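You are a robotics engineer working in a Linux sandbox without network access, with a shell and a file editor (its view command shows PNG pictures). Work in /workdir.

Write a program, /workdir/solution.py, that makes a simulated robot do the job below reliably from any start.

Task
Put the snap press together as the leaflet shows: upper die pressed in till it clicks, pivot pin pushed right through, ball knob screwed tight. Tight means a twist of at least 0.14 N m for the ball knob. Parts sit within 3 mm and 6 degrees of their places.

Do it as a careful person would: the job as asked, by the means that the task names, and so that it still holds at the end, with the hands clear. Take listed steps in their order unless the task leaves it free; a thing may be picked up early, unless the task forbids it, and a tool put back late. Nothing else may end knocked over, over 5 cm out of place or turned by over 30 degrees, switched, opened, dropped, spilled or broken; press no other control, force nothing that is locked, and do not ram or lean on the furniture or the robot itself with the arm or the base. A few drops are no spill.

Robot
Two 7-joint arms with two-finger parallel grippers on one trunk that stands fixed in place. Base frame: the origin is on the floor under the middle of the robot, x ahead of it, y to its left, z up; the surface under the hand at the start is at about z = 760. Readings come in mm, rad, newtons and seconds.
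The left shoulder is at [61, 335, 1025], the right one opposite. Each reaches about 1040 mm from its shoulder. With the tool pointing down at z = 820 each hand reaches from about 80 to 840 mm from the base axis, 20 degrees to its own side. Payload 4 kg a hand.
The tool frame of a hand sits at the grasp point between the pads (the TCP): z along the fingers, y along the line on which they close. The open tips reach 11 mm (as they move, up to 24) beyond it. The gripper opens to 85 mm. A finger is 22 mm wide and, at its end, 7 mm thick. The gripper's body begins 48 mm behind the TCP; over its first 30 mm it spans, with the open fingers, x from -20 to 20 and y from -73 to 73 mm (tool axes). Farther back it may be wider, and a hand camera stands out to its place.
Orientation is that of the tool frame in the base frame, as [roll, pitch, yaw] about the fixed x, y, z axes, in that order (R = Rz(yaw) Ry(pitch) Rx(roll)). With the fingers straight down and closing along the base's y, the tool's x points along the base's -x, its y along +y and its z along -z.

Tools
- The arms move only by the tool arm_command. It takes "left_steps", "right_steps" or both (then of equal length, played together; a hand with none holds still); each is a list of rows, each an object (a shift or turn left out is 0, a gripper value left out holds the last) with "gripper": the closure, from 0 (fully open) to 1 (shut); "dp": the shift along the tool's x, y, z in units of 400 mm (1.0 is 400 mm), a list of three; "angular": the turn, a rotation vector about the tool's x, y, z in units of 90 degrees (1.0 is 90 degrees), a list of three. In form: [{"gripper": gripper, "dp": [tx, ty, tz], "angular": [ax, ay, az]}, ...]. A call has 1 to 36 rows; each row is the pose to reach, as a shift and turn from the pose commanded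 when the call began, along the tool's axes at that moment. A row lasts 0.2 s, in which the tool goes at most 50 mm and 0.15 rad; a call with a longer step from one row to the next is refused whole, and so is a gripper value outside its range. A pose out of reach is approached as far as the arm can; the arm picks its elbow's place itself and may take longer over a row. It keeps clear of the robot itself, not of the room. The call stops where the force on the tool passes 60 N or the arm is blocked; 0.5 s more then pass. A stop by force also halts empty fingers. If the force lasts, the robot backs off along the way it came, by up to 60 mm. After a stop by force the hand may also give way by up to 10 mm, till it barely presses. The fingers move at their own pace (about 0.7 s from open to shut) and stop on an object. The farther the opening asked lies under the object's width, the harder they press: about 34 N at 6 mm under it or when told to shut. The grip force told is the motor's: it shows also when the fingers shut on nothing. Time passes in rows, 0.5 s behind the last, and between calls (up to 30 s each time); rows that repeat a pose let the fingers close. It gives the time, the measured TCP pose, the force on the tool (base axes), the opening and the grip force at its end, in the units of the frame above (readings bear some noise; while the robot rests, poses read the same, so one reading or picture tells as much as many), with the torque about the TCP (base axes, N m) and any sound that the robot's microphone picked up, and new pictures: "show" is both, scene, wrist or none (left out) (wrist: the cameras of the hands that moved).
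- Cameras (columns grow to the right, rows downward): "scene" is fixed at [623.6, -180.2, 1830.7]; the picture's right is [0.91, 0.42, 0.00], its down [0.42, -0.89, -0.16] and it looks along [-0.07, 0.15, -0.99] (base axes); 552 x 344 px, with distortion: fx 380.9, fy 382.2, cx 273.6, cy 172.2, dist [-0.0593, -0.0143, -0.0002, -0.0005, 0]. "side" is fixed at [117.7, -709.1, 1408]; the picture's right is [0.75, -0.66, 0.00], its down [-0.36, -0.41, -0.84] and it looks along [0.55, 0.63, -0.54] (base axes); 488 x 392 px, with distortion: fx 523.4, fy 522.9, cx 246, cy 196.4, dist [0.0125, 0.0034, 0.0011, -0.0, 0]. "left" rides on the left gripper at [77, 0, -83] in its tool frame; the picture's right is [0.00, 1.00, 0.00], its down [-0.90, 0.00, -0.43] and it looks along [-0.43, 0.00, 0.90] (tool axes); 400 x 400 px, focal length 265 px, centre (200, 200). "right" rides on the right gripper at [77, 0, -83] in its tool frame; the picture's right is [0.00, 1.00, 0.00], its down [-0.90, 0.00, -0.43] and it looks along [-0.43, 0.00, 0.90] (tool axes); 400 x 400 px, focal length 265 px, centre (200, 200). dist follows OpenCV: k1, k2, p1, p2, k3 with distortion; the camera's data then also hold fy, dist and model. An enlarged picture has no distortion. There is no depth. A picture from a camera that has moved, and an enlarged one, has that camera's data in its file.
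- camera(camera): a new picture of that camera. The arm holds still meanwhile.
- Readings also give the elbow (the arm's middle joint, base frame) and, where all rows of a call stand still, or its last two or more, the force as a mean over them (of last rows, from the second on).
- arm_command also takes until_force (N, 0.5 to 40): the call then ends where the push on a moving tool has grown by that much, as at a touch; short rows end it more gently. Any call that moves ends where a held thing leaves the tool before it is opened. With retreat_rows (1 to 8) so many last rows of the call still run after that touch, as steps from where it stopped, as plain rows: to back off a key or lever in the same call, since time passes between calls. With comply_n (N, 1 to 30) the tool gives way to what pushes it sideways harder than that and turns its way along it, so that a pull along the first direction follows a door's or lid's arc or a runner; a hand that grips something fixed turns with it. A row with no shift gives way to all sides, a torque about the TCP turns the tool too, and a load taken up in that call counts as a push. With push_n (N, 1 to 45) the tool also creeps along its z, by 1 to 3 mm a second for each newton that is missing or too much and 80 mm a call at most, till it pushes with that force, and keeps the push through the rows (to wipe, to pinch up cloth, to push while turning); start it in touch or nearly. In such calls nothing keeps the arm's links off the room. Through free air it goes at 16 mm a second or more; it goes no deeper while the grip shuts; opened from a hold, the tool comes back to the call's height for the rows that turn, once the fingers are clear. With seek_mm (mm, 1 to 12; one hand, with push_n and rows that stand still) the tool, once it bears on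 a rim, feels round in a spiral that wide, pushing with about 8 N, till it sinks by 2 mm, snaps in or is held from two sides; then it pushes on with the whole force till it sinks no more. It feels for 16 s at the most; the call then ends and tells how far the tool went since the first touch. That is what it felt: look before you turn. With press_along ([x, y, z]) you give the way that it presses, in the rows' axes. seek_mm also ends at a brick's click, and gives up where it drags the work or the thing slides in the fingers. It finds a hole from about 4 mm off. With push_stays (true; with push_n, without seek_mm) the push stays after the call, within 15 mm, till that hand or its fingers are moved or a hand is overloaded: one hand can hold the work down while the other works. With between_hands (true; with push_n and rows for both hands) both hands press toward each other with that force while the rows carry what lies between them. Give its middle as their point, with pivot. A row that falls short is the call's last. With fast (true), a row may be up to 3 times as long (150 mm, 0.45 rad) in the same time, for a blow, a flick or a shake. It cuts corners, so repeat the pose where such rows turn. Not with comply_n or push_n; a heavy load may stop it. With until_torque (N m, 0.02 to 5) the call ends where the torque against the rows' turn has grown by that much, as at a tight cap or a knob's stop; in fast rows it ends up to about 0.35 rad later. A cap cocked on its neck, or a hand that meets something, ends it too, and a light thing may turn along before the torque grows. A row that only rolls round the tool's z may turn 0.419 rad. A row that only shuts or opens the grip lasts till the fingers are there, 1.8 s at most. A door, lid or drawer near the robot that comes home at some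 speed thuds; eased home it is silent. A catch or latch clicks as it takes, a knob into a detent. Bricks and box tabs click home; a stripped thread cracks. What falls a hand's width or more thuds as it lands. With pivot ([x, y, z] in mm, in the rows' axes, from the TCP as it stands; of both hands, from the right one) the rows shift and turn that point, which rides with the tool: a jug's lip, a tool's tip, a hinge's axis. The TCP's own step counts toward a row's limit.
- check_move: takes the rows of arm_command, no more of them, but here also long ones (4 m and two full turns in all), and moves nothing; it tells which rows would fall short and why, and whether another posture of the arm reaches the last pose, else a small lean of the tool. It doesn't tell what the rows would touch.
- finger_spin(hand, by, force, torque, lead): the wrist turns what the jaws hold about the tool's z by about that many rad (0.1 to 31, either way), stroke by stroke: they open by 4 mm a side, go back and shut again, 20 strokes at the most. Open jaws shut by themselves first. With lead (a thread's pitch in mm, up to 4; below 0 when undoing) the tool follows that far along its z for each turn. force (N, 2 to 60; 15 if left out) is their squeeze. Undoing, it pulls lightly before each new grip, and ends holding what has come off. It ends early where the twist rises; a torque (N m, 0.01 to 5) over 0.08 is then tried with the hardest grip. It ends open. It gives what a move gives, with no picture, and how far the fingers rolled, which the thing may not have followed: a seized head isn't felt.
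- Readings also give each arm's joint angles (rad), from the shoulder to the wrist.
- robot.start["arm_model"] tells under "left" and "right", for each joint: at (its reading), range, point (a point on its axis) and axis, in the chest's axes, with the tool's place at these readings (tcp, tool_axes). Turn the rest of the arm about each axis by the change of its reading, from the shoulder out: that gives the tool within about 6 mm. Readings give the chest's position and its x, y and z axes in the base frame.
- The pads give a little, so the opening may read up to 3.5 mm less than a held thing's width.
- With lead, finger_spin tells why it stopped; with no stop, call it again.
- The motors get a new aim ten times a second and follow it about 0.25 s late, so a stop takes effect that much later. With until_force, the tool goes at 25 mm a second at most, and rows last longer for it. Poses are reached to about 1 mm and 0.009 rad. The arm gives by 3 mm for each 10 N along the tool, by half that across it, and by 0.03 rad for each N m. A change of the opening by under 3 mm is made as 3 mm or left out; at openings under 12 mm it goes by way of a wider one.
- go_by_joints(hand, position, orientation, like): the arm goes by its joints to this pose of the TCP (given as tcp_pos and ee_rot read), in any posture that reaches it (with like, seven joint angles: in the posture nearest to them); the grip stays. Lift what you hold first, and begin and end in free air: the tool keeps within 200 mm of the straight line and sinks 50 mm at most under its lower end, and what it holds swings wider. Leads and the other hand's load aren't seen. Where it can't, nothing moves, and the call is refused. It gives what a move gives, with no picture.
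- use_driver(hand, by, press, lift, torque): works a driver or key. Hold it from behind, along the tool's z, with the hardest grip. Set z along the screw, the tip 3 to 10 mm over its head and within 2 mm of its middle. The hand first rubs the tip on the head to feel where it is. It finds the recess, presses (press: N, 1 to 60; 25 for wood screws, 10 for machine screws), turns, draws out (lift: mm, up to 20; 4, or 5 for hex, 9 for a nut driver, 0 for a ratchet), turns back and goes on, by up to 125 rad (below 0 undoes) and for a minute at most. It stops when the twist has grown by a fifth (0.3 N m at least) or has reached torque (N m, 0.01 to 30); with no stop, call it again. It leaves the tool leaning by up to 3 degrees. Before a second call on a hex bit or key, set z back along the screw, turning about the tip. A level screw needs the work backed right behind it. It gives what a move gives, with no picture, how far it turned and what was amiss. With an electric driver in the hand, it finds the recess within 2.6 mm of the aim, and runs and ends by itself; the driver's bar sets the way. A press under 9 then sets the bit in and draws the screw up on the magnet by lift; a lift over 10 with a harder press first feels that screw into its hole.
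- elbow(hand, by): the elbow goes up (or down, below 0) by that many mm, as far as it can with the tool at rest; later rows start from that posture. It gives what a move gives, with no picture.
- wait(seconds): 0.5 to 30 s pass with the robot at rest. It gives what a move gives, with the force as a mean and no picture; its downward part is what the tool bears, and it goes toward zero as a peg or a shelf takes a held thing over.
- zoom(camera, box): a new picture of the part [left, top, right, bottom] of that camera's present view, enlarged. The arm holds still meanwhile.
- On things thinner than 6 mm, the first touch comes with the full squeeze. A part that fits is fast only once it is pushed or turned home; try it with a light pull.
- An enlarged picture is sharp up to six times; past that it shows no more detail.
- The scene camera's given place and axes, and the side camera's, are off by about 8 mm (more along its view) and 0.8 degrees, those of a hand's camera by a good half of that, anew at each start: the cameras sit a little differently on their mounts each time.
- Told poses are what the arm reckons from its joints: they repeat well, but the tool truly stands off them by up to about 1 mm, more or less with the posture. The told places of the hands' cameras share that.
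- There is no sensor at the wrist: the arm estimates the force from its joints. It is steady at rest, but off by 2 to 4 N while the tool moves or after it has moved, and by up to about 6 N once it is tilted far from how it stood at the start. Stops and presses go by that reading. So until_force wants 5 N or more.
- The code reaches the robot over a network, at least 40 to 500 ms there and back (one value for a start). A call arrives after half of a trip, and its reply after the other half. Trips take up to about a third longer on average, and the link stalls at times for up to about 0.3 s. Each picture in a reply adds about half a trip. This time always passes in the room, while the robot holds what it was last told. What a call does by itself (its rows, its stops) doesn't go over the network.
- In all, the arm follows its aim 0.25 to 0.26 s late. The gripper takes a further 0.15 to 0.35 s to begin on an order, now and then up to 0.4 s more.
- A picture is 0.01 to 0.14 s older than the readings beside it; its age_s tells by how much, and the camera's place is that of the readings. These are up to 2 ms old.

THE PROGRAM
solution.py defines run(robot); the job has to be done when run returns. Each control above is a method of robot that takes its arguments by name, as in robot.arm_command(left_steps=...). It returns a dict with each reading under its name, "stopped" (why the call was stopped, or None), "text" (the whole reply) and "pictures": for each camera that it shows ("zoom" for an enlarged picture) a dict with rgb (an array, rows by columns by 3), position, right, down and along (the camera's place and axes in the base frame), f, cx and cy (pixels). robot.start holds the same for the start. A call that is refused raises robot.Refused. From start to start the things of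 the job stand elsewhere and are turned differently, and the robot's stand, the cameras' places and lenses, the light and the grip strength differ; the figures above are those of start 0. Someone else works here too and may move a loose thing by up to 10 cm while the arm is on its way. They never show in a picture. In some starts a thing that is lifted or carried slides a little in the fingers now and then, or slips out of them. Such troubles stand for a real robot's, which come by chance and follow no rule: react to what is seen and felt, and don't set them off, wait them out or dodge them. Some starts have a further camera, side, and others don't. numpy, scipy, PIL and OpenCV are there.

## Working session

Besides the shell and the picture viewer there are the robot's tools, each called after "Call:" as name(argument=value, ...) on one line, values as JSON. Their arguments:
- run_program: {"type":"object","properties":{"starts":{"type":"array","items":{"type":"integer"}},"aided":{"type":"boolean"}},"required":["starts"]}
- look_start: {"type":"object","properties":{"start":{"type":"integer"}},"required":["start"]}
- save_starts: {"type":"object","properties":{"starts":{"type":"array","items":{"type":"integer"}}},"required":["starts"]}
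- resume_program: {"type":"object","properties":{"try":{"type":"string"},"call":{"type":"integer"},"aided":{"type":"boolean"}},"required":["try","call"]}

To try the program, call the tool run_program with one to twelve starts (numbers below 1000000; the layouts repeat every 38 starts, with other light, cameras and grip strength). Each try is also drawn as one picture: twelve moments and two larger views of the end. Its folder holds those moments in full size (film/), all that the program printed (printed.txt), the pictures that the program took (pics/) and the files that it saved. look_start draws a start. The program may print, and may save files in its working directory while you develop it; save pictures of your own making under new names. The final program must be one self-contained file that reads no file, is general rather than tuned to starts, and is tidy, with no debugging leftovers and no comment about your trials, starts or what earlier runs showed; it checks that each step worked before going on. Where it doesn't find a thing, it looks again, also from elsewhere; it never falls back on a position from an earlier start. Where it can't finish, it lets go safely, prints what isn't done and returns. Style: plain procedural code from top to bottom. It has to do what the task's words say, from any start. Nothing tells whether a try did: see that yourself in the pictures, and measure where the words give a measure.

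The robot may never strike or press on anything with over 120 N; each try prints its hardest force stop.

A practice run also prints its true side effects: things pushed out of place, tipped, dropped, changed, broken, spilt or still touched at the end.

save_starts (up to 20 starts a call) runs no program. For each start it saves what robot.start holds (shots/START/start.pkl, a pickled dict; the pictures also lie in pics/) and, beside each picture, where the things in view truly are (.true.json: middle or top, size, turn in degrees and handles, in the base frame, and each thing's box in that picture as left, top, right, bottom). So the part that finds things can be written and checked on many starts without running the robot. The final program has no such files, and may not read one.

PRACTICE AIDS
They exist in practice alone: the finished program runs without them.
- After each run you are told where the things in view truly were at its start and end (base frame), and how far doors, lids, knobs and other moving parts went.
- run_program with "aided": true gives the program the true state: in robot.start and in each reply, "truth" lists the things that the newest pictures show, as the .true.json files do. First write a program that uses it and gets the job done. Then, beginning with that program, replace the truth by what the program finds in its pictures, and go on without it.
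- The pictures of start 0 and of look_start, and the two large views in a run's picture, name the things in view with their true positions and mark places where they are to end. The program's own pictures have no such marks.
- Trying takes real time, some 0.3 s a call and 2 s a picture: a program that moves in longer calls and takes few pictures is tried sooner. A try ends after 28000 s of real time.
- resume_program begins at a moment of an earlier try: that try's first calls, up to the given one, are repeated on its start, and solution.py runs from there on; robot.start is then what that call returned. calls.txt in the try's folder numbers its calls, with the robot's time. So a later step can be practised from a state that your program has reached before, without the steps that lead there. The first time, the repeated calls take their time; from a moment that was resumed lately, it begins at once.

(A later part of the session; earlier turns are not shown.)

```bash
cd /workdir; cat dev/p3c_find.py dev/p4_plan.py
```

```text
# ---------------------------------------------------------------- finding and measuring the parts

# How far a pose may be off, in mm along and degrees about its axes.
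FIRM = np.array([1.5, 1.5, 0.3, 0.1, 0.1, 0.4])
GRIPPED = np.array([3, 0.8, 3, 2, 7, 2])
CLAMPED = np.array([3, 0.5, 3, 0.1, 7, 0.1])
SEATED = np.array([1.5, 1.5, 2.5, 1.5, 1.5, 1.5])
FORKED = np.array([1.5, 1.2, 0.6, 0.5, 0.5, 1.2])
PINNED = np.array([0.4, 1.2, 0.2, 0.5, 0.06, 1.2])
CLOSE_UP = {"distances": (190, 260), "slopes": (12, 25, 40, 60)}


def spot(name, view, ruled_out=()):
    """The thing's likeliest pose in a wide view, and how well the view bears it out."""
    if "top" not in view:
        view["top"] = table_top(view)
    known = {other: pose for other, pose in scene([name]).items() if name != "frame" or other not in fitted}
    free = ~covered(view, rivals(name, known) + [(name, pose) for pose in ruled_out]) & (view["top"] | (name == "leaflet"))
    rough = candidates(name, view, np.array([650, -60]), 520, free)[0][1]
    return recognise(name, [view], middle_of(name, rough), 60 if name in ("leaflet", "frame") else 15, known)


def survey(view, names):
    """Place those of these things that the scene camera's view doesn't show where they were."""
    for name in names:
        before = support(name, scene(), view)[0] if name in things else 0
        if before < 0.6:
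            pose, share = spot(name, view)
            if share > before:
                things[name] = pose


def novelties(view):
    """Points on the table where the scene camera shows something new that no known thing explains, the plainest first."""
    first, eye = link["first view"], eye_of(view)
    ratio = cv2.GaussianBlur(np.log((view["rgb"] + np.float32(12)) / (first["rgb"] + np.float32(12))), (0, 0), 1.2)
    broad = cv2.medianBlur((cv2.resize(ratio, None, fx=0.25, fy=0.25) * 100 + 128).clip(0, 255).astype(np.uint8), 21)
    ratio -= (cv2.resize(broad, ratio.shape[1::-1]) - np.float32(128)) / 100
    new = ramp(norm(ratio, axis=2), 0.2, 0.5) * ramp(sum(colours(view)[colour] for colour in ("grey", "red", "brass")), 0, 0.5)
    new *= ~covered(view, [(name, pose) for name, pose in scene().items() if name in SEATS])
    _, labels, _, middles = cv2.connectedComponentsWithStats((cv2.GaussianBlur(new, (0, 0), 4) > 0.2).astype(np.uint8))
    rays = np.c_[(middles[1:] + 0.5 - view["centre"]) / view["f"], np.ones(len(middles) - 1)] @ eye[:3, :3].T
    points = eye[:3, 3] + rays * (TABLE + 15 - eye[2, 3]) / rays[:, 2:]
    sizes = np.bincount(labels.ravel(), new.ravel())[1:] * ((eye[2, 3] - TABLE) / view["f"]) ** 2
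    sizes *= (ball_shade(eye[:3, 3], points, np.r_[view["robot"], first["robot"]]).min(1) > 25) & (points[:, 0] > 200)
    return [points[k] for k in np.argsort(-sizes)[:3] if sizes[k] > 50]


def loose_parts():
    return [name for name in LOOKS if name in SEATS and name not in fitted and name not in [part[0] for part in held.values()]]


def look(points, margin, views=(), distances=(220, 290), slopes=(40, 55, 70, 85), hands=HANDS):
    """A view of the points from another side than the given views, by a hand that can get there, or None."""
    for hand in sorted(hands, key=lambda hand: (hand in held, norm(arms[hand]["shoulder"] - points.mean(0)))):
        if len(hands) > 1:
            park(OTHER[hand])
        if go_and_look(hand, points, distances, slopes, views):
            return shoot(hand, points, margin)
    return None


def sweep():
    """Views of the whole work area by the hands' cameras."""
    for y, x in itertools.product((0, -300, 300), (440, 720)):
        if view := look(grid((x - 20, x + 20), (y - 20, y + 20), TABLE), 190, (), (430, 500), (62, 75, 88)):
            yield view


def clear_overview():
    for hand in HANDS:
        park(hand)
    return overview()


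def find_frame(whole):
    """Place the frame by the scene camera's view or, failing that, by the hands' cameras."""
    for view in itertools.chain([whole], sweep()):
        pose, share = spot("frame", view)
        if share > 0.45:
            things["frame"] = pose
            return
    raise Setback("the frame was not found")


def calibrate_hand(hand):
    """Correct the told place of the hand's camera by views of the frame from afar and from near."""
    tried, sights = [], []
    for _ in range(6):
        if len(sights) < 3 and (view := look(corners("frame", things["frame"])[::5], 5, tried, (300, 380), (35, 50, 65, 80), [hand])):
            tried.append(view)
            sights += [view] * sight_frame(view)
    if not sights:
        raise Setback(f"the {hand} camera doesn't see the frame")
    things["frame"] = calibrate(sights)
    for _ in range(2):
        head = placed(things["frame"], grid((-20, 60), (-20, 20), (115, 165)))
        view = look(head, 50, sights[3:], (150, 190), (20, 35, 50, 65), [hand])
        if view and align(view, things, things["frame"], ASKEW / 2):
            sights.append(view)
    things["frame"] = calibrate(sights)
    park(hand)


def survey_all(view, names):
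    survey(view, names + loose_parts())
    find_holders(view)
    survey(view, ["rest"])


def get_bearings():
    """Find the frame and all round it, and use the frame to correct the cameras' told places."""
    whole = clear_overview()
    things.clear()
    survey_all(whole, ["leaflet", "frame"])
    if "frame" not in things or support("frame", things, whole)[0] < 0.45:
        find_frame(whole)
    for hand in HANDS:
        calibrate_hand(hand)
    if sight_frame(whole):
        eyes["scene"], whole["nudge"] = eyes["scene"] @ whole["nudge"], LEVEL
    for name in set(things) - {"frame"}:
        del things[name]
    survey_all(whole, ["leaflet"])
    link["first view"] = {key: whole[key] for key in ("rgb", "robot")}
    link["places"] = np.array([middle_of(name, things[name])[:2] for name in things if name != "leaflet"])


def examine(name, guess):
    """Look for the part round a guessed pose from two sides, or three if it lies in an odd way; gives whether it is there."""
    views, pose, share = [], guess, 0
    things[name] = guess
    for finder, enough in ((recognise, 1), (recognise, 0.8), (recognise_fallen, 0.75)):
        close = share > 0.6 and finder is recognise
        views += filter(None, [look(corners(name, pose if close else guess), 45 if close else 70, views)])
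        if views:
            pose, share = finder(name, views, middle_of(name, guess), 40, scene([name]), [pose if share else guess])
        if share > enough:
            break
    else:
        del things[name]
        return False
    things[name] = pose
    for other in [other for other in things if other not in (name, "frame", "leaflet", "lever")]:
        if norm(things[other][:2, 3] - middle_of(name, pose)[:2]) < 90:
            seen = refined(other, things[other], views, scene([other]), STANDING / 3)
            if borne_out(other, {**scene(), other: seen}, views)[0] > 0.7:
                things[other] = seen
    return True


def leads(name):
    """Poses round which the part may be: where it was last seen, then what the scene camera shows, then the hands' cameras."""
    if name in things:
        yield things[name]
    whole, ruled_out = clear_overview(), []
    survey(whole, [other for other in loose_parts() if other != name])
    for point in novelties(whole):
        pose, share = recognise(name, [whole], point, 60 if name == "lever" else 15, scene())
        yield pose if share > 0.7 else shift(*point[:2]) @ laid(name, LEVEL)
    for view in itertools.chain([whole] * 2, sweep()):
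        pose, share = spot(name, view, ruled_out)
        if share:
            ruled_out.append(pose)
            yield pose


def locate(name):
    if not any(examine(name, guess) for guess in leads(name)):
        raise Setback(f"the {name} was not found")


def measure(name, expected, axes, spread, views):
    """The pose of a part near the press, found together with the frame's, or None if it isn't about there."""
    poses = {**scene(), name: expected}
    free = {"frame": (things["frame"], FIRM, things["frame"])}
    if name == "knob" and "lever" in fitted:
        seat = things["frame"] @ SEATS["lever"]
        free["lever"] = seat, PINNED, seat
    for base, (origin, play, _) in free.items():
        poses[base] = snap(base, poses, views, origin, 1.3 * play)
    for view in views:
        share, length = support("frame", poses, view)
        if share < 0.65 and length > 80:
            align(view, poses, poses["frame"], ASKEW * (0.5, 0.5, 0.4, 0.3, 0.3, 0.4))
    poses = fit(views, poses, free, (1.5, 1))
    share, length = borne_out("frame", poses, views)
    if share < 0.42 and length > 200:
        raise Setback("the frame isn't where it was")
    for wider in (1, 2.5):
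        poses[name] = expected
        for part in (1, 0.6, 0.3):
            poses[name] = snap(name, poses, views, axes, spread * wider * part)
        poses = fit(views, poses, {**free, name: (axes, spread * wider, expected)}, (1.5, 1, 0.7, 0.5))
        if borne_out(name, poses, views)[0] > 0.65 - wider / 20:
            things["frame"] = poses["frame"]
            if "lever" in free:
                fitted["lever"] = inv(poses["frame"]) @ poses["lever"]
            return poses[name]
    return None


def measure_held(hand, views):
    """Correct the held part's pose in the hand by these views; gives whether they show it."""
    name, carried, width = held[hand]
    pose = measure(name, tool(hand) @ carried, tool(hand) @ shift(z=tip(width) - 7), CLAMPED if name == "ram" else GRIPPED, views)
    if pose is not None:
        held[hand] = name, inv(tool(hand)) @ pose, width
    return pose is not None


def as_told(view, pose):
    """A pose found with this view, as the arm that took the view reckons it."""
    return view["told"] @ eyes[view["camera"]] @ inv(eye_of(view)) @ pose


def last_look(hand, name):
    """The part's pose as this hand reckons it, seen just before the hand goes for it."""
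    view = shoot(hand, corners(name, scene()[name]), 20)
    pose = refined(name, scene()[name], [view], scene([name]), FIRM * (1, 1, 1.5, 1, 1, 2))
    if support(name, {**scene(), name: pose}, view)[0] < 0.4:
        raise Setback(f"the {name} is no longer where it was")
    return as_told(view, pose)


# ---------------------------------------------------------------- grips and plans

SPARE = 8.5                # how much wider than a part the jaws are opened
BACK = shift(z=-55)        # from a grip to where the hand comes from and goes to
HANDOVER = 6.0             # cost of passing a part to the other hand
RELAY = 16.0               # cost of laying a part down and taking it anew


def slanted(slope, low, width):
    """The tool pose that has the z axis between its pads, with their lowest corner at low."""
    rise = 11 * np.cos(np.radians(slope)) + 6.5 * np.sin(np.radians(slope))
    return shift(z=low + rise) @ turn("y", 90 + slope) @ turn("z", 180) @ shift(z=6.5 - tip(width))


def grips(width, zone, slopes, low, base=LEVEL, sides=(0,), cost=0.0):
    """Ways to hold a part where it has this width. Two hands can hold different zones at once."""
    return [{"pose": base @ turn("z", side) @ slanted(slope, low, width) @ turn("z", flip), "width": width, "zone": zone,
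             "cost": cost + 0.2 * rank} for rank, slope in enumerate(slopes) for side in sides for flip in (0, 180)]


GRIPS = {
    "lower die": grips(23.8, "body", (28, 36, 20, 44, 0, 60, 90), 16.5) + grips(9.4, "shank", (0,), -10, cost=1),
    "spring": grips(31.2, "top", (90, 70, 50, 30), 13) + grips(31.2, "top", (0,), 5, cost=1),
    "ram": grips(15.8, "shank", (30, 20, 10, 0), 45) + grips(33, "head", (90, 60, 30, 0), 80.5, sides=(0, 30, 60), cost=1),
    "upper die": grips(22, "body", (8, 15, 0), -9) + grips(8, "stem", (90, 80), 17),
    "lever": [grip for x, cost in ((-95, 0), (-46, 1)) for grip in
              grips(11.6, x, (90, 70, 50), -4, shift(x=x), (0, 180), cost)
              + [grip for roll in (90, -90) for grip in grips(21.5, x, (90, 70), -3.5, shift(x=x) @ turn("x", roll), (0, 180), 1)]],
    "pin": grips(17.9, "head", (0, 30, 60, 90), 1.5) + grips(7.7, "shaft", (0,), -40, cost=1),
    "knob": [grip for slope in (90, 75, 60, 45, 30) for grip in grips(35.6, slope, (slope,), 8.5, cost=(90 - slope) / 90)],
}
TURNS = {name: np.array([turn("z", angle) for angle in range(0, 360, {"lever": 360, "ram": 90, "lower die": 4}.get(name, 15))]) for name in SEATS}

# For each part: the way it goes in, in the frame's axes, and how far before its seat it is held
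# to be measured, is just clear of the rim, is surely past the rim, and is let go.
WAYS = {"lower die": ((0, 0, -1), 20, 17, 10.5, 0), "spring": ((0, 0, -1), 10, 6.5, 0.5, 0), "ram": ((0, 0, -1), 86, 49, 41, 37),
        "upper die": ((0, 0, 1), 15, 11.5, 4.5, 1.5), "lever": ((0, 0, -1), 31, 28, 21.5, 0), "pin": ((0, 1, 0), 44, 40, 32, 0),
        "knob": ((0, 0, -1), 18, 14.5, 8.5, 7.5)}
LIFTS = {"lower die": 19, "ram": 25, "lever": 20, "knob": 18}
# How far from its place a part may be measured and still count as put in.
LIMITS = {"lower die": 3, "spring": 3.3, "ram": 5, "upper die": 4, "lever": 1.5, "pin": 20, "knob": 11}


def before_seat(name, distance):
    """The part's pose so far before its seat."""
    seat = fitted["lever"] @ inv(SEATS["lever"]) @ SEATS[name] if name == "knob" and "lever" in fitted else SEATS[name]
    return things["frame"] @ shift(*-np.multiply(WAYS[name][0], distance)) @ seat


def jaw_states(name, grip):
    """The tool's balls with open jaws, with shut ones, and with the part between them."""
    shut = hand_balls(grip["width"])
    return hand_balls(grip["width"] + SPARE), shut, np.r_[shut, part_balls(name, inv(grip["pose"]))]


def present_grip(hand):
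    return {"pose": inv(held[hand][1]), "width": held[hand][2], "cost": 0}


def rated(hand, grip, steps, obstacles, heavy=False):
    """The paths in steps, given as (poses, balls), as plans: (cost, poses, first posture)."""
    paths = np.stack([poses for poses, _ in steps], 1)
    others = robot_balls(hand, arms[OTHER[hand]]["parked"])
    costs, angles = rate_paths(hand, paths, [balls for _, balls in steps], obstacles, 0.5, others, heavy)
    return list(zip(costs + grip["cost"], paths, angles))


def easiest(plans):
    return min(plans, key=lambda plan: plan[0])


def plan_pick(hand, name, pose, grip):
    """In along the fingers to the grip (the third pose), up out of its holder, and on upward or backward."""
    wide, shut, loaded = jaw_states(name, grip)
    at = np.tile(pose @ TURNS[name] @ grip["pose"], (2, 1, 1))
    lifted, upward = raised(at, LIFTS.get(name, 12)), (np.arange(len(at)) < len(at) / 2)[:, None, None]
    steps = [(at @ BACK, wide), (at @ shift(z=-25), wide), (at, np.r_[wide, shut]), (lifted, shut)]
    steps += [(np.where(upward, raised(lifted, way), lifted @ shift(z=-way)), loaded) for way in (20, 40, 60)]
    return easiest(rated(hand, grip, steps, scene([name])))


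def plan_seat(hand, name, grip):
    """In along the fingers to where the part is measured (the third pose), on to its seat, and back along the fingers."""
    wide, shut, loaded = jaw_states(name, grip)
    _, wait, clear, _, end = WAYS[name]
    ready, entering, seated = (before_seat(name, distance) @ TURNS[name] @ grip["pose"] for distance in (wait, (clear + end) / 2, end))
    steps = [(ready @ BACK, loaded), (ready @ shift(z=-25), shut), (ready, shut), (entering, shut),
             (seated, np.r_[wide, shut]), (seated @ BACK, wide)]
    cost, path, angles = easiest(rated(hand, grip, steps, scene([name]), heavy=name == "upper die"))
    return (np.inf if name == "ram" and grip["width"] > 20 else cost), path, angles


def plan_strokes(hand, grip):
    """In along the fingers to the knob on its stud (the second pose), and a quarter turn round with it."""
    wide = jaw_states("knob", grip)[0]
    arc = [shift(*before_seat("knob", 3)[:3, 3]) @ TURNS["knob"] @ turn("z", -angle) @ grip["pose"] for angle in (0, 30, 60, 90)]
    return easiest(rated(hand, grip, [(poses, wide) for poses in (arc[0] @ BACK, *arc)], scene(["knob"])))


def plan_touch(hand, spots, others, heavy=False):
    """Down along a spot's z with shut fingertips till they are at the spot (the second pose)."""
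    tips = [shift(x=(11 * np.sin(np.radians(slope)) - 6.5 * np.cos(np.radians(slope))) * (slope < 90)) @ slanted(slope, 0, 0) @ turn("z", flip)
            for slope in (90, 70, 50, 35, 20) for flip in (0, 180)]
    tips = np.array([turn("z", side) @ pose for pose in tips for side in range(0, 360, 15)])
    paths = np.concatenate([np.stack([spot @ shift(z=40) @ tips, spot @ tips], 1) for spot in spots])
    costs, angles = rate_paths(hand, paths, [hand_balls(0)] * 2, scene(), 1.5, others, heavy)
    return easiest(zip(costs, paths, angles))


def free_spots(count):
    """Random points on the table, among the places where the things stood."""
    return chance.dirichlet(np.full(len(link["places"]), 0.4), count) @ link["places"]


def plan_rest(hand, onward=None):
    """Down to a free spot with the held part lying as it can rest (the second pose), and back along the fingers.

    Given the onward costs, the spot is one where the part is easily taken again.
    """
    name, carried, _ = held[hand]
    grip = present_grip(hand)
    wide, _, loaded = jaw_states(name, grip)
    tilts = [rest[0] @ twirl for rest in LOOKS[name][1] for twirl in TURNS[name][::max(1, len(TURNS[name]) // 12)]]
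    rests = np.array([laid(name, tilt, 0.5) @ grip["pose"] for tilt in tilts])
    drops = np.maximum(0, TABLE + 3 - (placed(rests, wide[:, :3])[..., 2] - wide[:, 3]).min(1))
    rests = [raised(rest, drop) for rest, drop in zip(rests, drops) if drop < drops.min() + 5]
    at = np.array([shift(*spot) @ turn("z", chance.uniform(0, 360)) @ rests[chance.integers(len(rests))] for spot in free_spots(2000)])
    lifted = {other: raised(pose, 100) for other, pose in scene().items()}
    gaps = room_gap(placed(raised(at, 100), loaded[:, :3]), loaded[:, 3], lifted)
    at = at[gaps >= min(25, np.quantile(gaps, 0.97))]
    plans = rated(hand, grip, [(raised(at, 50), loaded), (at, wide), (at @ BACK, wide)], scene())
    best = easiest(plans)
    if onward:
        plans = [(cost + min([plan[0] for plan in plan_fetch(name, path[1] @ carried, onward, np.inf)] + [99]), path, angles)
                 for cost, path, angles in [plan for plan in plans if plan[0] < best[0] + 2][:10]]
    return easiest(plans or [best])


def onward_costs(name):
    """For each hand and grip, what it costs to get the part from there into the press."""
    costs = {hand: np.array([plan_seat(hand, name, grip)[0] for grip in GRIPS[name]]) for hand in HANDS}
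    passing = np.array([[HANDOVER + a["cost"] if a["zone"] != b["zone"] else np.inf for b in GRIPS[name]] for a in GRIPS[name]])
    for hand in HANDS * 2:
        costs[hand] = np.minimum(costs[hand], (passing + costs[OTHER[hand]]).min(1))
    return costs


def plan_fetch(name, pose, onward, relay):
    """The ways to pick the part up, best first, as (cost, hand, grip, path, posture); relay is the cost by way of the table."""
    plans = []
    for hand in HANDS:
        for grip, rest in zip(GRIPS[name], np.minimum(onward[hand], relay)):
            if np.isfinite(rest):
                cost, path, angles = plan_pick(hand, name, pose, grip)
                plans.append((cost + rest, hand, grip, path, angles))
    return sorted((plan for plan in plans if np.isfinite(plan[0])), key=lambda plan: plan[0])


def plan_takes(name, giving, width, onward, budget):
    """Grips, as (cost, grip, pose), in which the other hand can take the part from this one."""
    def swept(pose, wide):
        return np.vstack([np.c_[placed(pose @ shift(z=-back), balls[:, :3]), balls[:, 3]]
                          for balls, back in ((hand_balls(wide), 0), (hand_balls(wide + SPARE), 0), (hand_balls(wide + SPARE), 20))])

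    giver, takes = swept(giving, width), []
    for grip, cost in zip(GRIPS[name], onward):
        if cost + HANDOVER < budget:
            poses, taker = TURNS[name] @ grip["pose"], swept(LEVEL, grip["width"])
            gaps = ball_gap(placed(poses, taker[:, :3]), taker[:, 3], giver, 8)
            takes += [(cost + (8 - gap) / 4, grip, pose) for gap, pose in zip(gaps, poses) if gap > 0.8]
    return sorted(takes, key=lambda take: take[0])


def plan_meeting(hand, onward, budget):
    """Where the hands can meet low over the table, if that leads on for less than the budget.

    Gives the giver's pose and posture, and the taker's grip, its pose in the part's axes and its posture; or None.
    """
    name, carried, width = held[hand]
    other, giving = OTHER[hand], inv(carried)
    takes = plan_takes(name, giving, width, onward[other], budget)
    if not takes:
        return None
    count = 5000
    parts = np.tile(LEVEL, (count, 1, 1))
    parts[:, :3, :3] = Rotation.from_quat(chance.normal(0, 1, (count, 4))).as_matrix()
    parts[:, :3, 3] = np.c_[free_spots(count), TABLE + 40 + 240 * chance.random(count) ** 2]
    parts = parts @ shift(*-middle_of(name, LEVEL))
    picks = (chance.random(count) ** 2 * len(takes)).astype(int)
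    gives, grabs = parts @ giving, parts @ np.array([takes[k][2] for k in picks])
    good = np.flatnonzero((gives[:, 2, 2] < 0.3) & (grabs[:, 2, 2] < 0.3))
    give_cost, give_angles = rate_paths(hand, np.stack([gives, gives @ BACK], 1)[good], [tool_balls(hand)] * 2, scene(), 18,
                                        robot_balls(hand, arms[other]["parked"]))
    grab_paths = np.stack([grabs @ BACK, grabs], 1)[good]
    cost = give_cost + rate_paths(other, grab_paths, [hand_balls(40)] * 2, scene(), 18, robot_balls(other, arms[hand]["parked"]))[0]
    cost += [takes[k][0] for k in picks[good]] + (parts[good, 2, 3] - TABLE) / 60
    for k in np.argsort(cost)[:30]:
        angles, strain = best_postures(other, grab_paths[k:k + 1], scene(), robot_balls(other, give_angles[k]))
        if np.isfinite(cost[k] + strain[0]):
            return gives[good[k]], give_angles[k], *takes[picks[good[k]]][1:], angles[0]
    return None
```

```bash
cd /workdir; cat dev/dbg.py dev/an.py dev/feas.py dev/ed.py dev/x10.py; cat dev/off.py dev/mj.py; ls runs | tail -12
```

```text
# ---- development harness
import pickle, time, base64
np.set_printoptions(precision=2, suppress=True, linewidth=200)
NAMES = {"snap press frame": "frame", "lower die": "lower die", "return spring": "spring", "square ram": "ram", "press lever": "lever",
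         "pivot pin": "pin", "upper die": "upper die", "ball knob": "knob", "die rack": "rack", "pin cradle": "cradle", "lever rest": "rest"}
TRUTH, T0, N, DEPTH, SHOT = {}, time.time(), [0], [0], [0]
LOG = open("log.txt", "w")
def say(*a): _print("[%d %ds]" % (N[0], time.time() - T0) + " " * DEPTH[0], *a, flush=True, file=LOG)
_print = print
def print(*a): say("PRINT", *a); _print(*a, flush=True)
def wrap(name, after=None, before=None, nest=False):
    f = globals()[name]
    def g(*a, **k):
        memo = before(*a, **k) if before else None
        DEPTH[0] += nest
        try: r = f(*a, **k)
        finally: DEPTH[0] -= nest
        if after: after(r, memo, *a, **k)
        return r
    globals()[name] = g
def rel(P): 
    Q = inv(things["frame"]) @ P; return "%s r%s" % (Q[:3, 3], np.degrees(rotation_of(Q)).round(1))
def dev(name, P):
    Q = inv(before_seat(name, 0)) @ P; z = before_seat(name, 0)[:3, :3].T @ P[:3, 2]
    return "d%s tilt%s yaw %.1f" % (Q[:3, 3], np.degrees(z[:2]).round(1), heading(Q))
def picture(tag, views, poses, names):
    ims = []
    for view in views:
        k = 600 / max(view["rgb"].shape[:2]); im = cv2.resize((255 * (view["rgb"] / 255.) ** 0.75).astype(np.uint8), None, fx=k, fy=k, interpolation=cv2.INTER_CUBIC)
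        for name in names:
            if name not in poses: continue
            P, W = outline(name, poses, view)
            if len(P) == 0: continue
            s, nr, sz = across(view, P, W); ok = edge_gaps(view, s, nr)[0] < 1 + 0.4 / sz
            for p, o in zip((s + 0.5) * k - 0.5, ok): cv2.circle(im, (int(round(p[0])), int(round(p[1]))), 1, (0, 255, 255) if o else (255, 0, 255), -1)
        ims.append(cv2.copyMakeBorder(im, 0, 600 - im.shape[0], 0, 0, cv2.BORDER_CONSTANT))
    SHOT[0] += 1; f = "v%02d_%s" % (SHOT[0], tag.replace(" ", ""))
    cv2.imwrite(f + ".jpg", np.hstack(ims)[..., ::-1])
    pickle.dump(dict(views=[{k: v for k, v in w.items() if k not in ("edges", "colours", "top")} for w in views], poses=poses, eyes=dict(eyes), things=dict(things), fitted=dict(fitted),
                     tools={h: tool(h) for h in HANDS}, held=dict(held), truth=dict(TRUTH)), open(f + ".pkl", "wb"))
    return f
class Spy:
    def __init__(s, robot): s.r = robot; s.start = robot.start; s.Refused = robot.Refused
    def __getattr__(s, control):
        def f(**k):
            try: r = getattr(s.r, control)(**k)
            except s.r.Refused as e:
                say("REFUSED", control, str(e)[:150]); raise
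            N[0] += 1; link["t"] = r.get("time_s", 0)
            for th in r.get("truth") or []: TRUTH[NAMES.get(th["name"], th["name"])] = th
            if r["stopped"] and "as much as was asked" not in r["stopped"]: say("STOPPED", control, r["stopped"][:150])
            for l in r["text"].split("\n"):
                if l.startswith("heard") or "out of reach" in l: say("TEXT", l[:150])
            return r
        return f
def truth(name):
    t = TRUTH.get(name); return "" if not t else "truth %s y%s t%s" % (t["centre"], t["yaw"], t["tilt"])
def _state(name): pickle.dump(dict(things=things, fitted=fitted, held=held, eyes=eyes, arms=arms, places=link["places"], first=link["first view"], scene={k: v for k, v in link["pictures"]["scene"].items() if k != "rgb"}), open("state_%d.pkl" % N[0], "wb")); say("=====", name)
def _ease(r, m, hand, goal, step, limit=8):
    if link.get("verbose") or r > 1.5: say("ease", hand[0], "went %.1f short %.2f" % (m - r, r), "F", things["frame"][:3, :3].T @ force(hand))
def _measure(r, m, name, expected, axes, spread, views):
    poses = {**scene(), name: expected if r is None else r}
    f = picture("m_" + name, views, poses, ["frame", name] + ["lever"] * (name in ("knob", "pin")))
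    say(f, "None" if r is None else "moved %s %s" % ((inv(axes) @ r @ inv(expected) @ axes)[:3, 3], np.degrees(rotation_of(inv(axes) @ r @ inv(expected) @ axes)).round(1)),
        "sup", np.array([support(name, poses, v)[0] for v in views]), np.array([support("frame", poses, v)[0] for v in views]), "frame moved", (inv(m) @ things["frame"])[:2, 3].round(1),
        ("lever %s %s" % (dev("lever", poses["lever"]), np.array([support("lever", poses, v)[0] for v in views]))) if name in ("knob", "pin") and "lever" in fitted else "")
def _recognise(r, m, name, views, middle, reach, known, guesses=()):
    if views[-1]["camera"] != "scene" and name != "frame" and (len(views) > 1 or r[1] < 0.5):
        f = picture("r_" + name, views, {**known, **({name: r[0]} if r[1] else {})}, [name])
        say(f, None if not r[1] else "%s z%s sup %.2f" % (middle_of(name, r[0]).round(1), r[0][:3, 2], r[1]), truth(name))
def _survey(r, m, view, names):
    say(picture("survey", [view], scene(), list(scene())), " ".join("%s%s" % (n[:3], middle_of(n, things[n]).round().astype(int)) if n in things else n + ":NONE" for n in names))
def _plan(r, m, name, pose, onward, relay):
    if r and np.isfinite(relay): c, h, g, p, q = r[0]; say("plan", h, g["zone"], "slope %d" % np.degrees(np.arcsin(-p[2][2, 2])), "cost %.1f" % c, len(r))
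wrap("put_in", before=_state, nest=True)
wrap("ease", _ease, lambda hand, goal, *a, **k: short_of(hand, goal))
wrap("measure", _measure, lambda *a: things["frame"])
wrap("recognise", _recognise)
wrap("recognise_fallen", _recognise)
wrap("survey_all", lambda r, m, view, names: _survey(r, m, view, list(scene())))
wrap("novelties", lambda r, m, view: _survey(r, m, view, list(scene())))
wrap("plan_fetch", _plan)
wrap("calibrate", lambda r, m, views: say("calibrated", r[:3, 3], "%.1f" % heading(r), np.array([support("frame", {"frame": r}, v)[0] for v in views]), truth("frame"), views[0]["camera"], np.r_[eyes[views[0]["camera"]][:3, 3], np.degrees(rotation_of(eyes[views[0]["camera"]]))]))
wrap("close_on", lambda r, m, hand, name, width: name in fitted or say("grip", hand, name, m, "->", opening(hand), force(hand)), lambda hand, *a: opening(hand))
wrap("check", lambda r, m, name, *a, **k: say("check", name, "%.2f" % r, dev(name, things["frame"] @ fitted[name]), truth(name)))
wrap("press", lambda r, m, hand, way, n, *a, **k: say("press", hand[0], n, "z %.1f" % (tool(hand)[2, 3] - (aim(hand, 0)[2, 3] if hand in held else 0)), np.array([force(h)[2] for h in HANDS])))
wrap("finish", before=lambda: _state("finish"), nest=True)
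wrap("recover", before=lambda: _state("recover"), nest=True)
wrap("put_down", before=lambda hand, *a: say("put_down", hand))
wrap("hand_over", before=lambda hand, give, *a: say("hand_over", hand, give[:3, 3].round()))
wrap("frame_given", lambda r, m, hand: say("frame_given %.2f" % r, things["frame"][:3, :3].T @ force(hand)))
wrap("last_look", lambda r, m, hand, name: say("last_look", hand, name, (r - scene()[name])[:3, 3]))
wrap("stroke", lambda r, m, hand, start, grip, degrees, squeeze: say("stroke %d/%.1f twist %.2f" % (degrees, squeeze, r), link["heard"][-20:]) if r > 0.1 or link.get("verbose") else None)
wrap("hold_down", lambda r, m, hand, spots, n, o: say("hold_down", hand, n, r, force(hand), "slope %d" % np.degrees(np.arcsin(-tool(hand)[2, 2]))))
wrap("novelties", lambda r, m, view: say("novelties", [p[:2].round() for p in r]))
def _examine(r, m, name, guess): say("examine", name, middle_of(name, guess).round(), r)
wrap("examine", _examine)
wrap("plan_strokes", lambda r, m, hand, grip: np.isfinite(r[0]) and r[0] < 1.6 and say("strokes", hand, grip["zone"], "%.1f" % r[0]))
wrap("travel", lambda r, m, hand, *a: r or say("travel failed", hand))
_run = run
def run(robot):
    robot = Spy(robot)
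    if "STATE" in globals():
        S = pickle.loads(base64.b64decode(STATE)); N[0] = CALL
        def wake(robot):
            link.update(robot.start, robot=robot, heard="", places=S["places"][:, :2], pictures={"scene": S["scene"]}); link["verbose"] = 1; link["first view"] = S.get("first")
            for k in ("things", "fitted", "held", "eyes", "arms"): globals()[k].update(S[k])
            call("wait", seconds=0.5)
        globals().update(wake=wake, get_bearings=lambda: None)
    _run(robot)
import sys,glob,pickle,numpy as np
sys.path.insert(0,'/workdir/dev'); import off
g=off.build('p1_shapes.py','p2_arm.py','p3a_take.py','p3b_see.py','p3c_find.py','p4_plan.py'); globals().update({k:v for k,v in g.items() if not k.startswith('__')})
np.set_printoptions(precision=2,suppress=True,linewidth=200)
def ld(run,pat):
    return [(f.split('/')[-1][:-4],pickle.load(open(f,'rb'))) for f in sorted(glob.glob(f'/workdir/runs/{run}*/{pat}.pkl'))]
def amt(P): return np.r_[P[:3,3],np.degrees(rotation_of(P))]
def use(d):
    for k in ('eyes','things','fitted','held'): g[k].clear(); g[k].update(d[k])
import sys,json,glob,pickle,time,numpy as np
sys.path.insert(0,'/workdir/dev'); import off
g=off.build('p1_shapes.py','p2_arm.py','p3a_take.py','p3b_see.py','p4_plan.py','x0.py'); G=type('G',(),g)
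shift,turn=g['shift'],g['turn']
V=off.load(40)
def setup(n):
    T={}
    for f in glob.glob(f'/workdir/shots/{n}/**/*.true.json',recursive=True):
        d=json.load(open(f))
        for t in (d if isinstance(d,list) else d.get('things',[])): T[t['name']]=t
    s=pickle.load(open(f'/workdir/shots/{n}/start.pkl','rb'))
    g['link'].update(V['link'],left_opening=30,right_opening=30)
    for h in ('left','right'):
        g['arms'][h]=g['load_arm'](V['arm_model'][h],np.array(V['chest'])); g['arms'][h]['parked']=g['posture'](h)
    th=g['things']; th.clear(); g['fitted'].clear(); g['held'].clear()
    for k,t in T.items():
        if k in g['NAMES']: th[g['NAMES'][k]]=g['true_pose'](t)
        if k=='lever rest': th['rest']=shift(*t['centre'][:2],760)@turn('z',t['yaw'])
        if 'leaflet' in k: th['leaflet']=shift(*t['centre'][:2],760)@turn('z',t['yaw'])
        if k=='press lever' and t['tilt']>60: th['lever']=shift(*t['centre'][:2],0)@turn('z',t['yaw'])@g['laid']('lever',turn('x',90))
        if k=='press lever' and 0<t['tilt']<60: th['lever']=g['raised'](th['lever'],8)
    if 'ram' not in th: return False
    y=T['square ram']['yaw']
    th['rack']=shift(*(th['ram'][:2,3]+th['knob'][:2,3])/2,760)@turn('z',y)
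    if 'leaflet' not in th: th['leaflet']=shift(*th['ram'][:2,3],760)@turn('z',y)@shift(80,230,0)
    th['cradle']=shift(*th['pin'][:2,3],760)@turn('z',g['heading'](th['pin']@g['FLAT']))@shift(x=21)
    g['link']['places']=np.array([g['middle_of'](k,th[k])[:2] for k in th if k!='leaflet'])
    return True
def desc(name,grip): 
    p=grip['pose']; return '%s/%d%s'%(grip['zone'],round(np.degrees(np.arcsin(-p[2,2]))),'f' if p[2,0]<-0.01 else '')
def way(h,a,b):
    t=time.time(); w=g['find_way'](h,a,b,g['scene']())
    if w is None: return '[NOWAY]'
    stops=[s for x,y in zip(w,w[1:]) for s in g['short_swings'](h,x,y)]
    P=g['forward'](g['arms'][h],stops)[0]@g['held'][h][1]
    return '[%d/%d h%d %.0fs]'%(len(w)-1,len(stops),np.median(P[:,2,3])-760,time.time()-t)
if __name__=='__main__':
  inv=np.linalg.inv
  for n in map(int,sys.argv[1:]):
    if not setup(n): continue
    out=[]; t0=time.time()
    for name in g['SEATS']:
        on=g['onward_costs'](name); relay=min(c.min() for c in on.values())+g['RELAY']; d=name[:3]+':'; g['held'].clear()
        for _ in range(6):
            if not g['held']:
                plans=g['plan_fetch'](name,g['things'][name],on,relay)
                if not plans: d+='NONE(seat %s)'%[round(float(on[h].min()),1) for h in on]; break
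                c,h,grip,path,q=plans[0]; pose=inv(g['things'].pop(name))@path[2]; d+='%s %s %.1f'%(h[0],desc(name,grip),c)
                g['held'][h]=(name,inv(pose),grip['width']); g['link'][h+'_opening']=grip['width']; q=g['exact_postures'](h,path[-1],q[None])[0]
            c,path,q2=g['plan_seat'](h,name,g['present_grip'](h))
            m=g['plan_meeting'](h,on,min(c,relay))
            if m:
                d+=way(h,q,m[1]); z=g['middle_of'](name,m[0]@g['held'][h][1])[2]-760
                g['held'].clear(); h=g['OTHER'][h]; grip,pose,q=m[2:]; d+=' >%s %s z%d'%(h[0],desc(name,grip),z); g['held'][h]=(name,inv(pose),grip['width']); g['link'][h+'_opening']=grip['width']
                q=g['exact_postures'](h,m[0]@inv(inv(m[0])@m[0])@np.eye(4) if 0 else g['forward'](g['arms'][h],q)[0][0]@shift(z=55),q[None])[0]
            elif c<relay: d+=way(h,q,q2)+' seat %.1f'%c; break
            else:
                c,path,q2=g['plan_rest'](h,on); g['things'][name]=path[1]@g['held'][h][1]; g['held'].clear(); relay+=3*g['RELAY']; d+=' RELAY%s %.0f '%(path[1][:2,3].round(),c)
        else: d+=' FAIL'
        out.append(d); g['held'].clear(); g['link'].update(left_opening=30,right_opening=30)
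        g['things'].pop(name,None); g['fitted'][name]=g['SEATS'][name]
    c,p,q,h=min(((*g['plan_strokes'](h,k),h) for h in ('left','right') for k in g['GRIPS']['knob']),key=lambda x:x[0]); p=p[1]; out.append('scr:%s %d %.1f'%(h[0],round(np.degrees(np.arcsin(-p[2,2]))),c))
    spot=g['before_seat']('pin',5)@shift(z=12); out.append('poke %s'%[round(float(g['plan_touch'](h,[spot],g['robot_balls'](h))[0]),1) for h in ('left','right')])
    print(n,' | '.join(out),'%.0fs'%(time.time()-t0),flush=True)
def sub(f,a,b):
    f='/workdir/dev/'+f; s=open(f).read(); assert s.count(a)==1,(f,a,s.count(a)); open(f,'w').write(s.replace(a,b))
def between(f,a,b,new):
    f='/workdir/dev/'+f; s=open(f).read(); i=s.index(a); j=s.index(b,i) if b else len(s); open(f,'w').write(s[:i]+new+s[j:])


class Done(Exception): pass
def set_in(hand, name):
    link["verbose"] = 0
    line_up(hand, name)
    def tipxy():
        P = inv(before_seat(name, 47.8)) @ tool(hand) @ held[hand][1]; return P[:3, 3]
    def F(f0): return things["frame"][:3, :3].T @ (force(hand) - f0)
    def start(x, y):
        settle(hand, aim(hand, 49, shift(x, y)), 1); f0 = force(hand)
        glide(hand, aim(hand, 44.5, shift(x, y)), 1, until_force=8); say("start", x, y, tipxy(), F(f0)); return f0
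    settle(hand, aim(hand, 86), 0.6)
    ease(hand, aim(hand, 49), 3)
    pts = [(0, .6), (.8, 0), (-.6, .4), (.6, .6), (0, 0)]
    for x, y in pts[:4]:
        f0 = start(x, y); P = []
        for a, b in ((2.8, 0), (-2.8, 0), (0, 2.8), (0, -2.8)):
            glide(hand, aim(hand, 46.0, shift(x + a, y + b)), 1); P.append(tipxy()); say("  side", a, b, tipxy(), F(f0))
        c = (P[0][0] + P[1][0]) / 2, (P[2][1] + P[3][1]) / 2
        say("  centre", np.array(c))
        for k in range(5):
            settle(hand, aim(hand, 46.3, shift(*c)), 0.5); a = tipxy()
            glide(hand, aim(hand, 41, shift(*c)), 1, until_force=8); say("  probe", a, tipxy(), F(f0))
            if tipxy()[2] < -4.5: break
    for mm, n in ((2, 8), (3, 8)):
      for x, y in pts[:4]:
        f0 = start(x, y)
        r = call("arm_command", **{hand + "_steps": [row(LEVEL)] * 2}, push_n=n, seek_mm=mm, press_along=list(np.array((0, 0, -1.)) @ tool(hand)[:3, :3]))
        say("  seek", mm, tipxy(), F(f0), str(r["stopped"])[:70])
        if tipxy()[2] < -4.5:
            ease(hand, aim(hand, 37), 1, 10); say("  on", tipxy(), F(f0))
    settle(hand, aim(hand, 49), 0.5); settle(hand, aim(hand, 86), 0.6)
    line_up(hand, name)
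    raise Done
_r2 = run
def run(robot):
    try: _r2(robot)
    except Done: pass
import sys,glob,pickle,json,os
def build(*files):
    src="".join(open('/workdir/dev/'+f).read() for f in files); open('/tmp/sol_%d.py'%os.getpid(),'w').write(src)
    g={}; exec(compile(src,'/tmp/sol_%d.py'%os.getpid(),'exec'),g); return g
def sets():
    return {int(f.split('start')[1].split('/')[0]):f for f in sorted(glob.glob('/workdir/runs/02[345]_start*/views.pkl'))}
def load(n): return pickle.load(open(sets()[n],'rb'))
def mont(ims,cols,out,size=None):
    import cv2,numpy as np
    if size: ims=[cv2.resize(i,size,interpolation=cv2.INTER_AREA) for i in ims]
    ims=list(ims)
    while len(ims)%cols: ims.append(ims[0]*0)
    cv2.imwrite(out,np.vstack([np.hstack(ims[i:i+cols]) for i in range(0,len(ims),cols)])[...,::-1])
def prep(g,n):
    import numpy as np
    V=load(n)
    g['eyes'].update(scene=np.eye(4),left=np.eye(4),right=np.eye(4))
    for k,v in V.items():
        for w in (v if isinstance(v,list) else [v]):
            if isinstance(w,dict) and 'rgb' in w: w.setdefault('nudge',np.eye(4))
    T={g['NAMES'][k]:g['true_pose'](t) for k,t in V['truth'].items() if k in g['NAMES']}
    for k,t in V['truth'].items():
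        if 'leaflet' in k: T['leaflet']=g['shift'](*t['centre'][:2],760)@g['turn']('z',t['yaw'])
    return V,T
def overlay(g,view,poses,names=None,gamma=0.75,k=1):
    import numpy as np,cv2
    im=(255*(view['rgb']/255.)**gamma).astype(np.uint8).copy()
    if k!=1: im=cv2.resize(im,None,fx=k,fy=k,interpolation=cv2.INTER_CUBIC)
    for name in names or poses:
        P,W=g['outline'](name,poses,view)
        if len(P)==0: continue
        s,nr,sz=g['across'](view,P,W); ok=g['edge_gaps'](view,s,nr)[0]<1+0.4/sz
        for p,o in zip((s+0.5)*k-0.5,ok): cv2.circle(im,(int(round(p[0])),int(round(p[1]))),1 if k>1 else 0,(0,255,255) if o else (255,0,255),-1)
    return im
import sys,cv2,numpy as np
# mj.py width cols files... -> /tmp/a.png
W,cols=int(sys.argv[1]),int(sys.argv[2]); ims=[cv2.imread(f) for f in sys.argv[3:]]
ims=[cv2.resize(i,(W,int(i.shape[0]*W/i.shape[1])),interpolation=cv2.INTER_AREA) for i in ims]
H=max(i.shape[0] for i in ims); ims=[cv2.copyMakeBorder(i,0,H-i.shape[0],0,0,0) for i in ims]
while len(ims)%cols: ims.append(ims[0]*0)
cv2.imwrite('/tmp/a.png',np.vstack([np.hstack(ims[i:i+cols]) for i in range(0,len(ims),cols)]))
034_start52
034_start53
034_start54
034_start55
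034_start56
034_start57
034_start76
034_start79
035_start51
036_start51
037_start51
038_start51
```

```bash
cd /workdir; grep -n "===== finish" runs/034_start79/log.txt | head -2; awk '/===== finish/{f=1} f' runs/034_start79/log.txt | cut -c1-230 | head -70; for r in runs/034_*; do echo $r $(tail -n 1 $r/log.txt | cut -c1-120); done
```

```text
215:[1500 2628s] ===== finish
283:[1754 3129s] ===== finish
[1500 2628s] ===== finish
[1512 2643s]  v57_m_pin moved [-1.36  0.11 -0.1 ] [ 0.7 -0.2 -0. ] sup [0.9 1. ] [0.84 0.82] frame moved [-1.1  0.2] lever d[-1.15  0.44 -0.23] tilt[-0.1  0.1] yaw 1.2 [0.91 0.53]
[1512 2643s]  check pin 0.29 d[-0.48 -0.94  0.29] tilt[ 0.3 -0.5] yaw -0.0 truth [579.0, -36.0, 968.0] y-95.0 t91
[1512 2643s]  strokes left 90 0.6
[1512 2643s]  strokes left 90 0.6
[1512 2643s]  strokes left 75 0.5
[1512 2643s]  strokes left 75 0.8
[1512 2643s]  strokes left 60 0.9
[1512 2643s]  strokes left 60 1.0
[1512 2643s]  strokes left 45 1.5
[1512 2643s]  strokes left 45 1.5
[1512 2643s]  strokes right 60 0.8
[1512 2643s]  strokes right 60 1.1
[1512 2643s]  strokes right 45 1.4
[1521 2653s]  last_look left knob [ 0.16 -1.02  0.55]
[1587 2884s]  stroke 90/4.5 twist 0.23 napheard: thud, thud
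[1591 2900s]  stroke 90/4.5 twist 0.36 napheard: thud, thud
[1593 2908s]  stroke 20/4.5 twist 0.34 napheard: thud, thud
[1595 2915s]  stroke 20/4.5 twist 0.28 napheard: thud, thud
[1605 2923s]  v58_m_knob moved [ 0.22  3.43 -1.73] [-1.1  0.  -0. ] sup [1. 1.] [0.97 0.79] frame moved [ 0.  -0.3] lever d[-0.03  0.7  -0.07] tilt[-0.   0.2] yaw -1.0 [1.  0.9]
[1605 2923s]  check knob 0.32 d[ 0.24 -0.39  0.32] tilt[0. 1.] yaw 1.0 truth [601.0, 147.0, 997.0] y-136.0 t0
[1617 2938s]  v59_m_pin moved [ 0.05 -0.04  0.07] [ 0.2 -0.2  0. ] sup [0.94 0.96] [0.91 0.8 ] frame moved [-0.2  0.2] lever d[-0.03  0.7  -0.07] tilt[-0.   0.2] yaw -1.0 [0.33 0.62]
[1617 2938s]  check pin 0.53 d[-0.38 -0.89  0.53] tilt[ 0.1 -0.7] yaw 0.0 truth [579.0, -36.0, 968.0] y-96.0 t91
[1617 2938s]  strokes left 90 0.7
[1617 2938s]  strokes left 90 0.7
[1617 2938s]  strokes left 75 0.5
[1617 2938s]  strokes left 75 0.9
[1617 2938s]  strokes left 60 0.8
[1617 2938s]  strokes left 60 1.0
[1617 2938s]  strokes left 45 1.4
[1617 2938s]  strokes left 45 1.5
[1617 2938s]  strokes right 60 0.8
[1617 2938s]  strokes right 60 1.0
[1617 2938s]  strokes right 45 1.4
[1627 2951s]  last_look left knob [ 0.02  0.46 -0.08]
[1643 2975s]  stroke 90/6.0 twist 0.58 napheard: thud, thud
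[1645 2984s]  stroke 20/6.0 twist 0.24 napheard: thud, thud
[1647 2990s]  stroke 20/6.0 twist 0.49 napheard: thud, thud
[1654 2998s]  v60_m_knob moved [-0.88  5.21 -1.62] [-1.2  0.   0. ] sup [1.   0.99] [0.89 0.75] frame moved [ 1.2 -0.4] lever d[-1.28  0.66 -0.08] tilt[-0.   0.3] yaw -1.7 [1.   0.79]
[1654 2998s]  check knob 0.58 d[-0.8  -0.49  0.58] tilt[0.  0.9] yaw 1.6 truth [603.0, 148.0, 997.0] y-137.0 t0
[1666 3011s]  v61_m_pin moved [-1.02 -0.23 -0.2 ] [0.1 0.1 0. ] sup [0.89 0.94] [0.9  0.82] frame moved [-0.9  0.4] lever d[-1.28  0.66 -0.08] tilt[-0.   0.3] yaw -1.7 [0.38 0.76]
[1666 3011s]  check pin 0.70 d[-0.51 -1.03  0.7 ] tilt[ 0.3 -0.8] yaw 0.1 truth [579.0, -36.0, 968.0] y-95.0 t91
[1666 3011s]  strokes left 90 0.7
[1666 3011s]  strokes left 90 0.7
[1666 3011s]  strokes left 75 0.5
[1666 3011s]  strokes left 75 0.9
[1666 3011s]  strokes left 60 0.8
[1666 3011s]  strokes left 60 1.0
[1666 3011s]  strokes left 45 1.4
[1666 3011s]  strokes left 45 1.5
[1666 3011s]  strokes right 60 0.9
[1666 3011s]  strokes right 60 1.1
[1666 3011s]  strokes right 45 1.3
[1676 3023s]  last_look left knob [ 0.22 -0.45  0.04]
[1689 3047s]  stroke 90/9.0 twist 0.25 napheard: thud, thud
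[1691 3053s]  stroke 20/9.0 twist 0.41 napheard: thud, thud
[1693 3058s]  stroke 20/9.0 twist 0.56 napheard: thud, thud
[1700 3065s]  v62_m_knob moved [-0.93  6.53 -2.85] [-1.3 -0.2 -0. ] sup [1. 1.] [0.96 0.9 ] frame moved [ 0.8 -0.4] lever d[-0.83  0.52 -0.09] tilt[-0.   0.2] yaw -2.2 [0.99 0.31]
[1700 3065s]  check knob -0.90 d[-1.08 -0.76 -0.9 ] tilt[-0.2  1.1] yaw 2.2 truth [604.0, 148.0, 997.0] y-137.0 t0
[1709 3077s]  v63_m_pin moved [-1.1   0.24  0.97] [-0.  -0.1  0. ] sup [0.87 0.98] [0.79 0.94] frame moved [-0.9  0.4] lever d[-0.83  0.52 -0.09] tilt[-0.   0.2] yaw -2.2 [0.8  0.68]
[1709 3077s]  check pin 2.25 d[-0.68 -0.76  2.25] tilt[ 0.  -0.8] yaw 0.1 truth [577.0, -36.0, 968.0] y-95.0 t91
[1719 3089s]  ease r went 5.0 short 1.91 F [ 2.19 -2.44 -1.3 ]
[1728 3099s]  v64_m_pin moved [-0.81 -0.93  0.31] [ 0.3 -0.1  0. ] sup [0.92 0.95] [0.79 0.87] frame moved [-0.2 -0.1] lever d[-0.83  0.52 -0.09] tilt[-0.   0.2] yaw -2.2 [0.65 0.62]
[1728 3099s]  check pin 0.07 d[-0.63 -0.89  0.07] tilt[-0.  -0.3] yaw 0.0 truth [579.0, -36.0, 968.0] y-95.0 t91
[1728 3099s] PRINT tightening: the knob isn't tight
[1728 3099s] ===== recover
[1754 3129s]  v65_m_knob moved [ 1.31 -0.19  0.97] [-0.2  0.2  0. ] sup [1.   0.97] [0.87 0.  ] frame moved [ 1.9 -0.2] lever d[-2.35  0.87 -0.31] tilt[-0.1  0.2] yaw -2.0 [0.86 0.93]
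[1754 3129s]  check knob 0.31 d[-0.26 -0.21  0.31] tilt[0.  1.3] yaw 1.9 truth [604.0, 148.0, 997.0] y-137.0 t0
[1754 3129s] ===== finish
[1767 3144s]  v66_m_pin moved [-1.9  -0.01  0.13] [ 0.3 -0.1 -0. ] sup [0.88 0.98] [0.92 0.97] frame moved [-1.9  0.2] lever d[-2.35  0.87 -0.31] tilt[-0.1  0.2] yaw -2.0 [0.62 0.55]
runs/034_start50 [1398 2473s] PRINT Not done: tightening the knob.
runs/034_start51 [880 1866s] PRINT The press is put together.
runs/034_start52 [1186 2235s] PRINT Not done: knob, tightening the knob.
runs/034_start53 [1425 2765s] PRINT The press is put together.
runs/034_start54 [1084 2223s] PRINT The press is put together.
runs/034_start55 [1242 2130s] PRINT Not done: spring, ram, upper die, lever, pin, knob, tightening the knob.
runs/034_start56 [917 1569s] PRINT Not done: upper die, lever, pin, knob, tightening the knob.
runs/034_start57 [1405 2616s] PRINT The press is put together.
runs/034_start76 [924 2149s] PRINT Not done: pin, knob, tightening the knob.
runs/034_start79 [2199 3773s] PRINT The press is put together.
```

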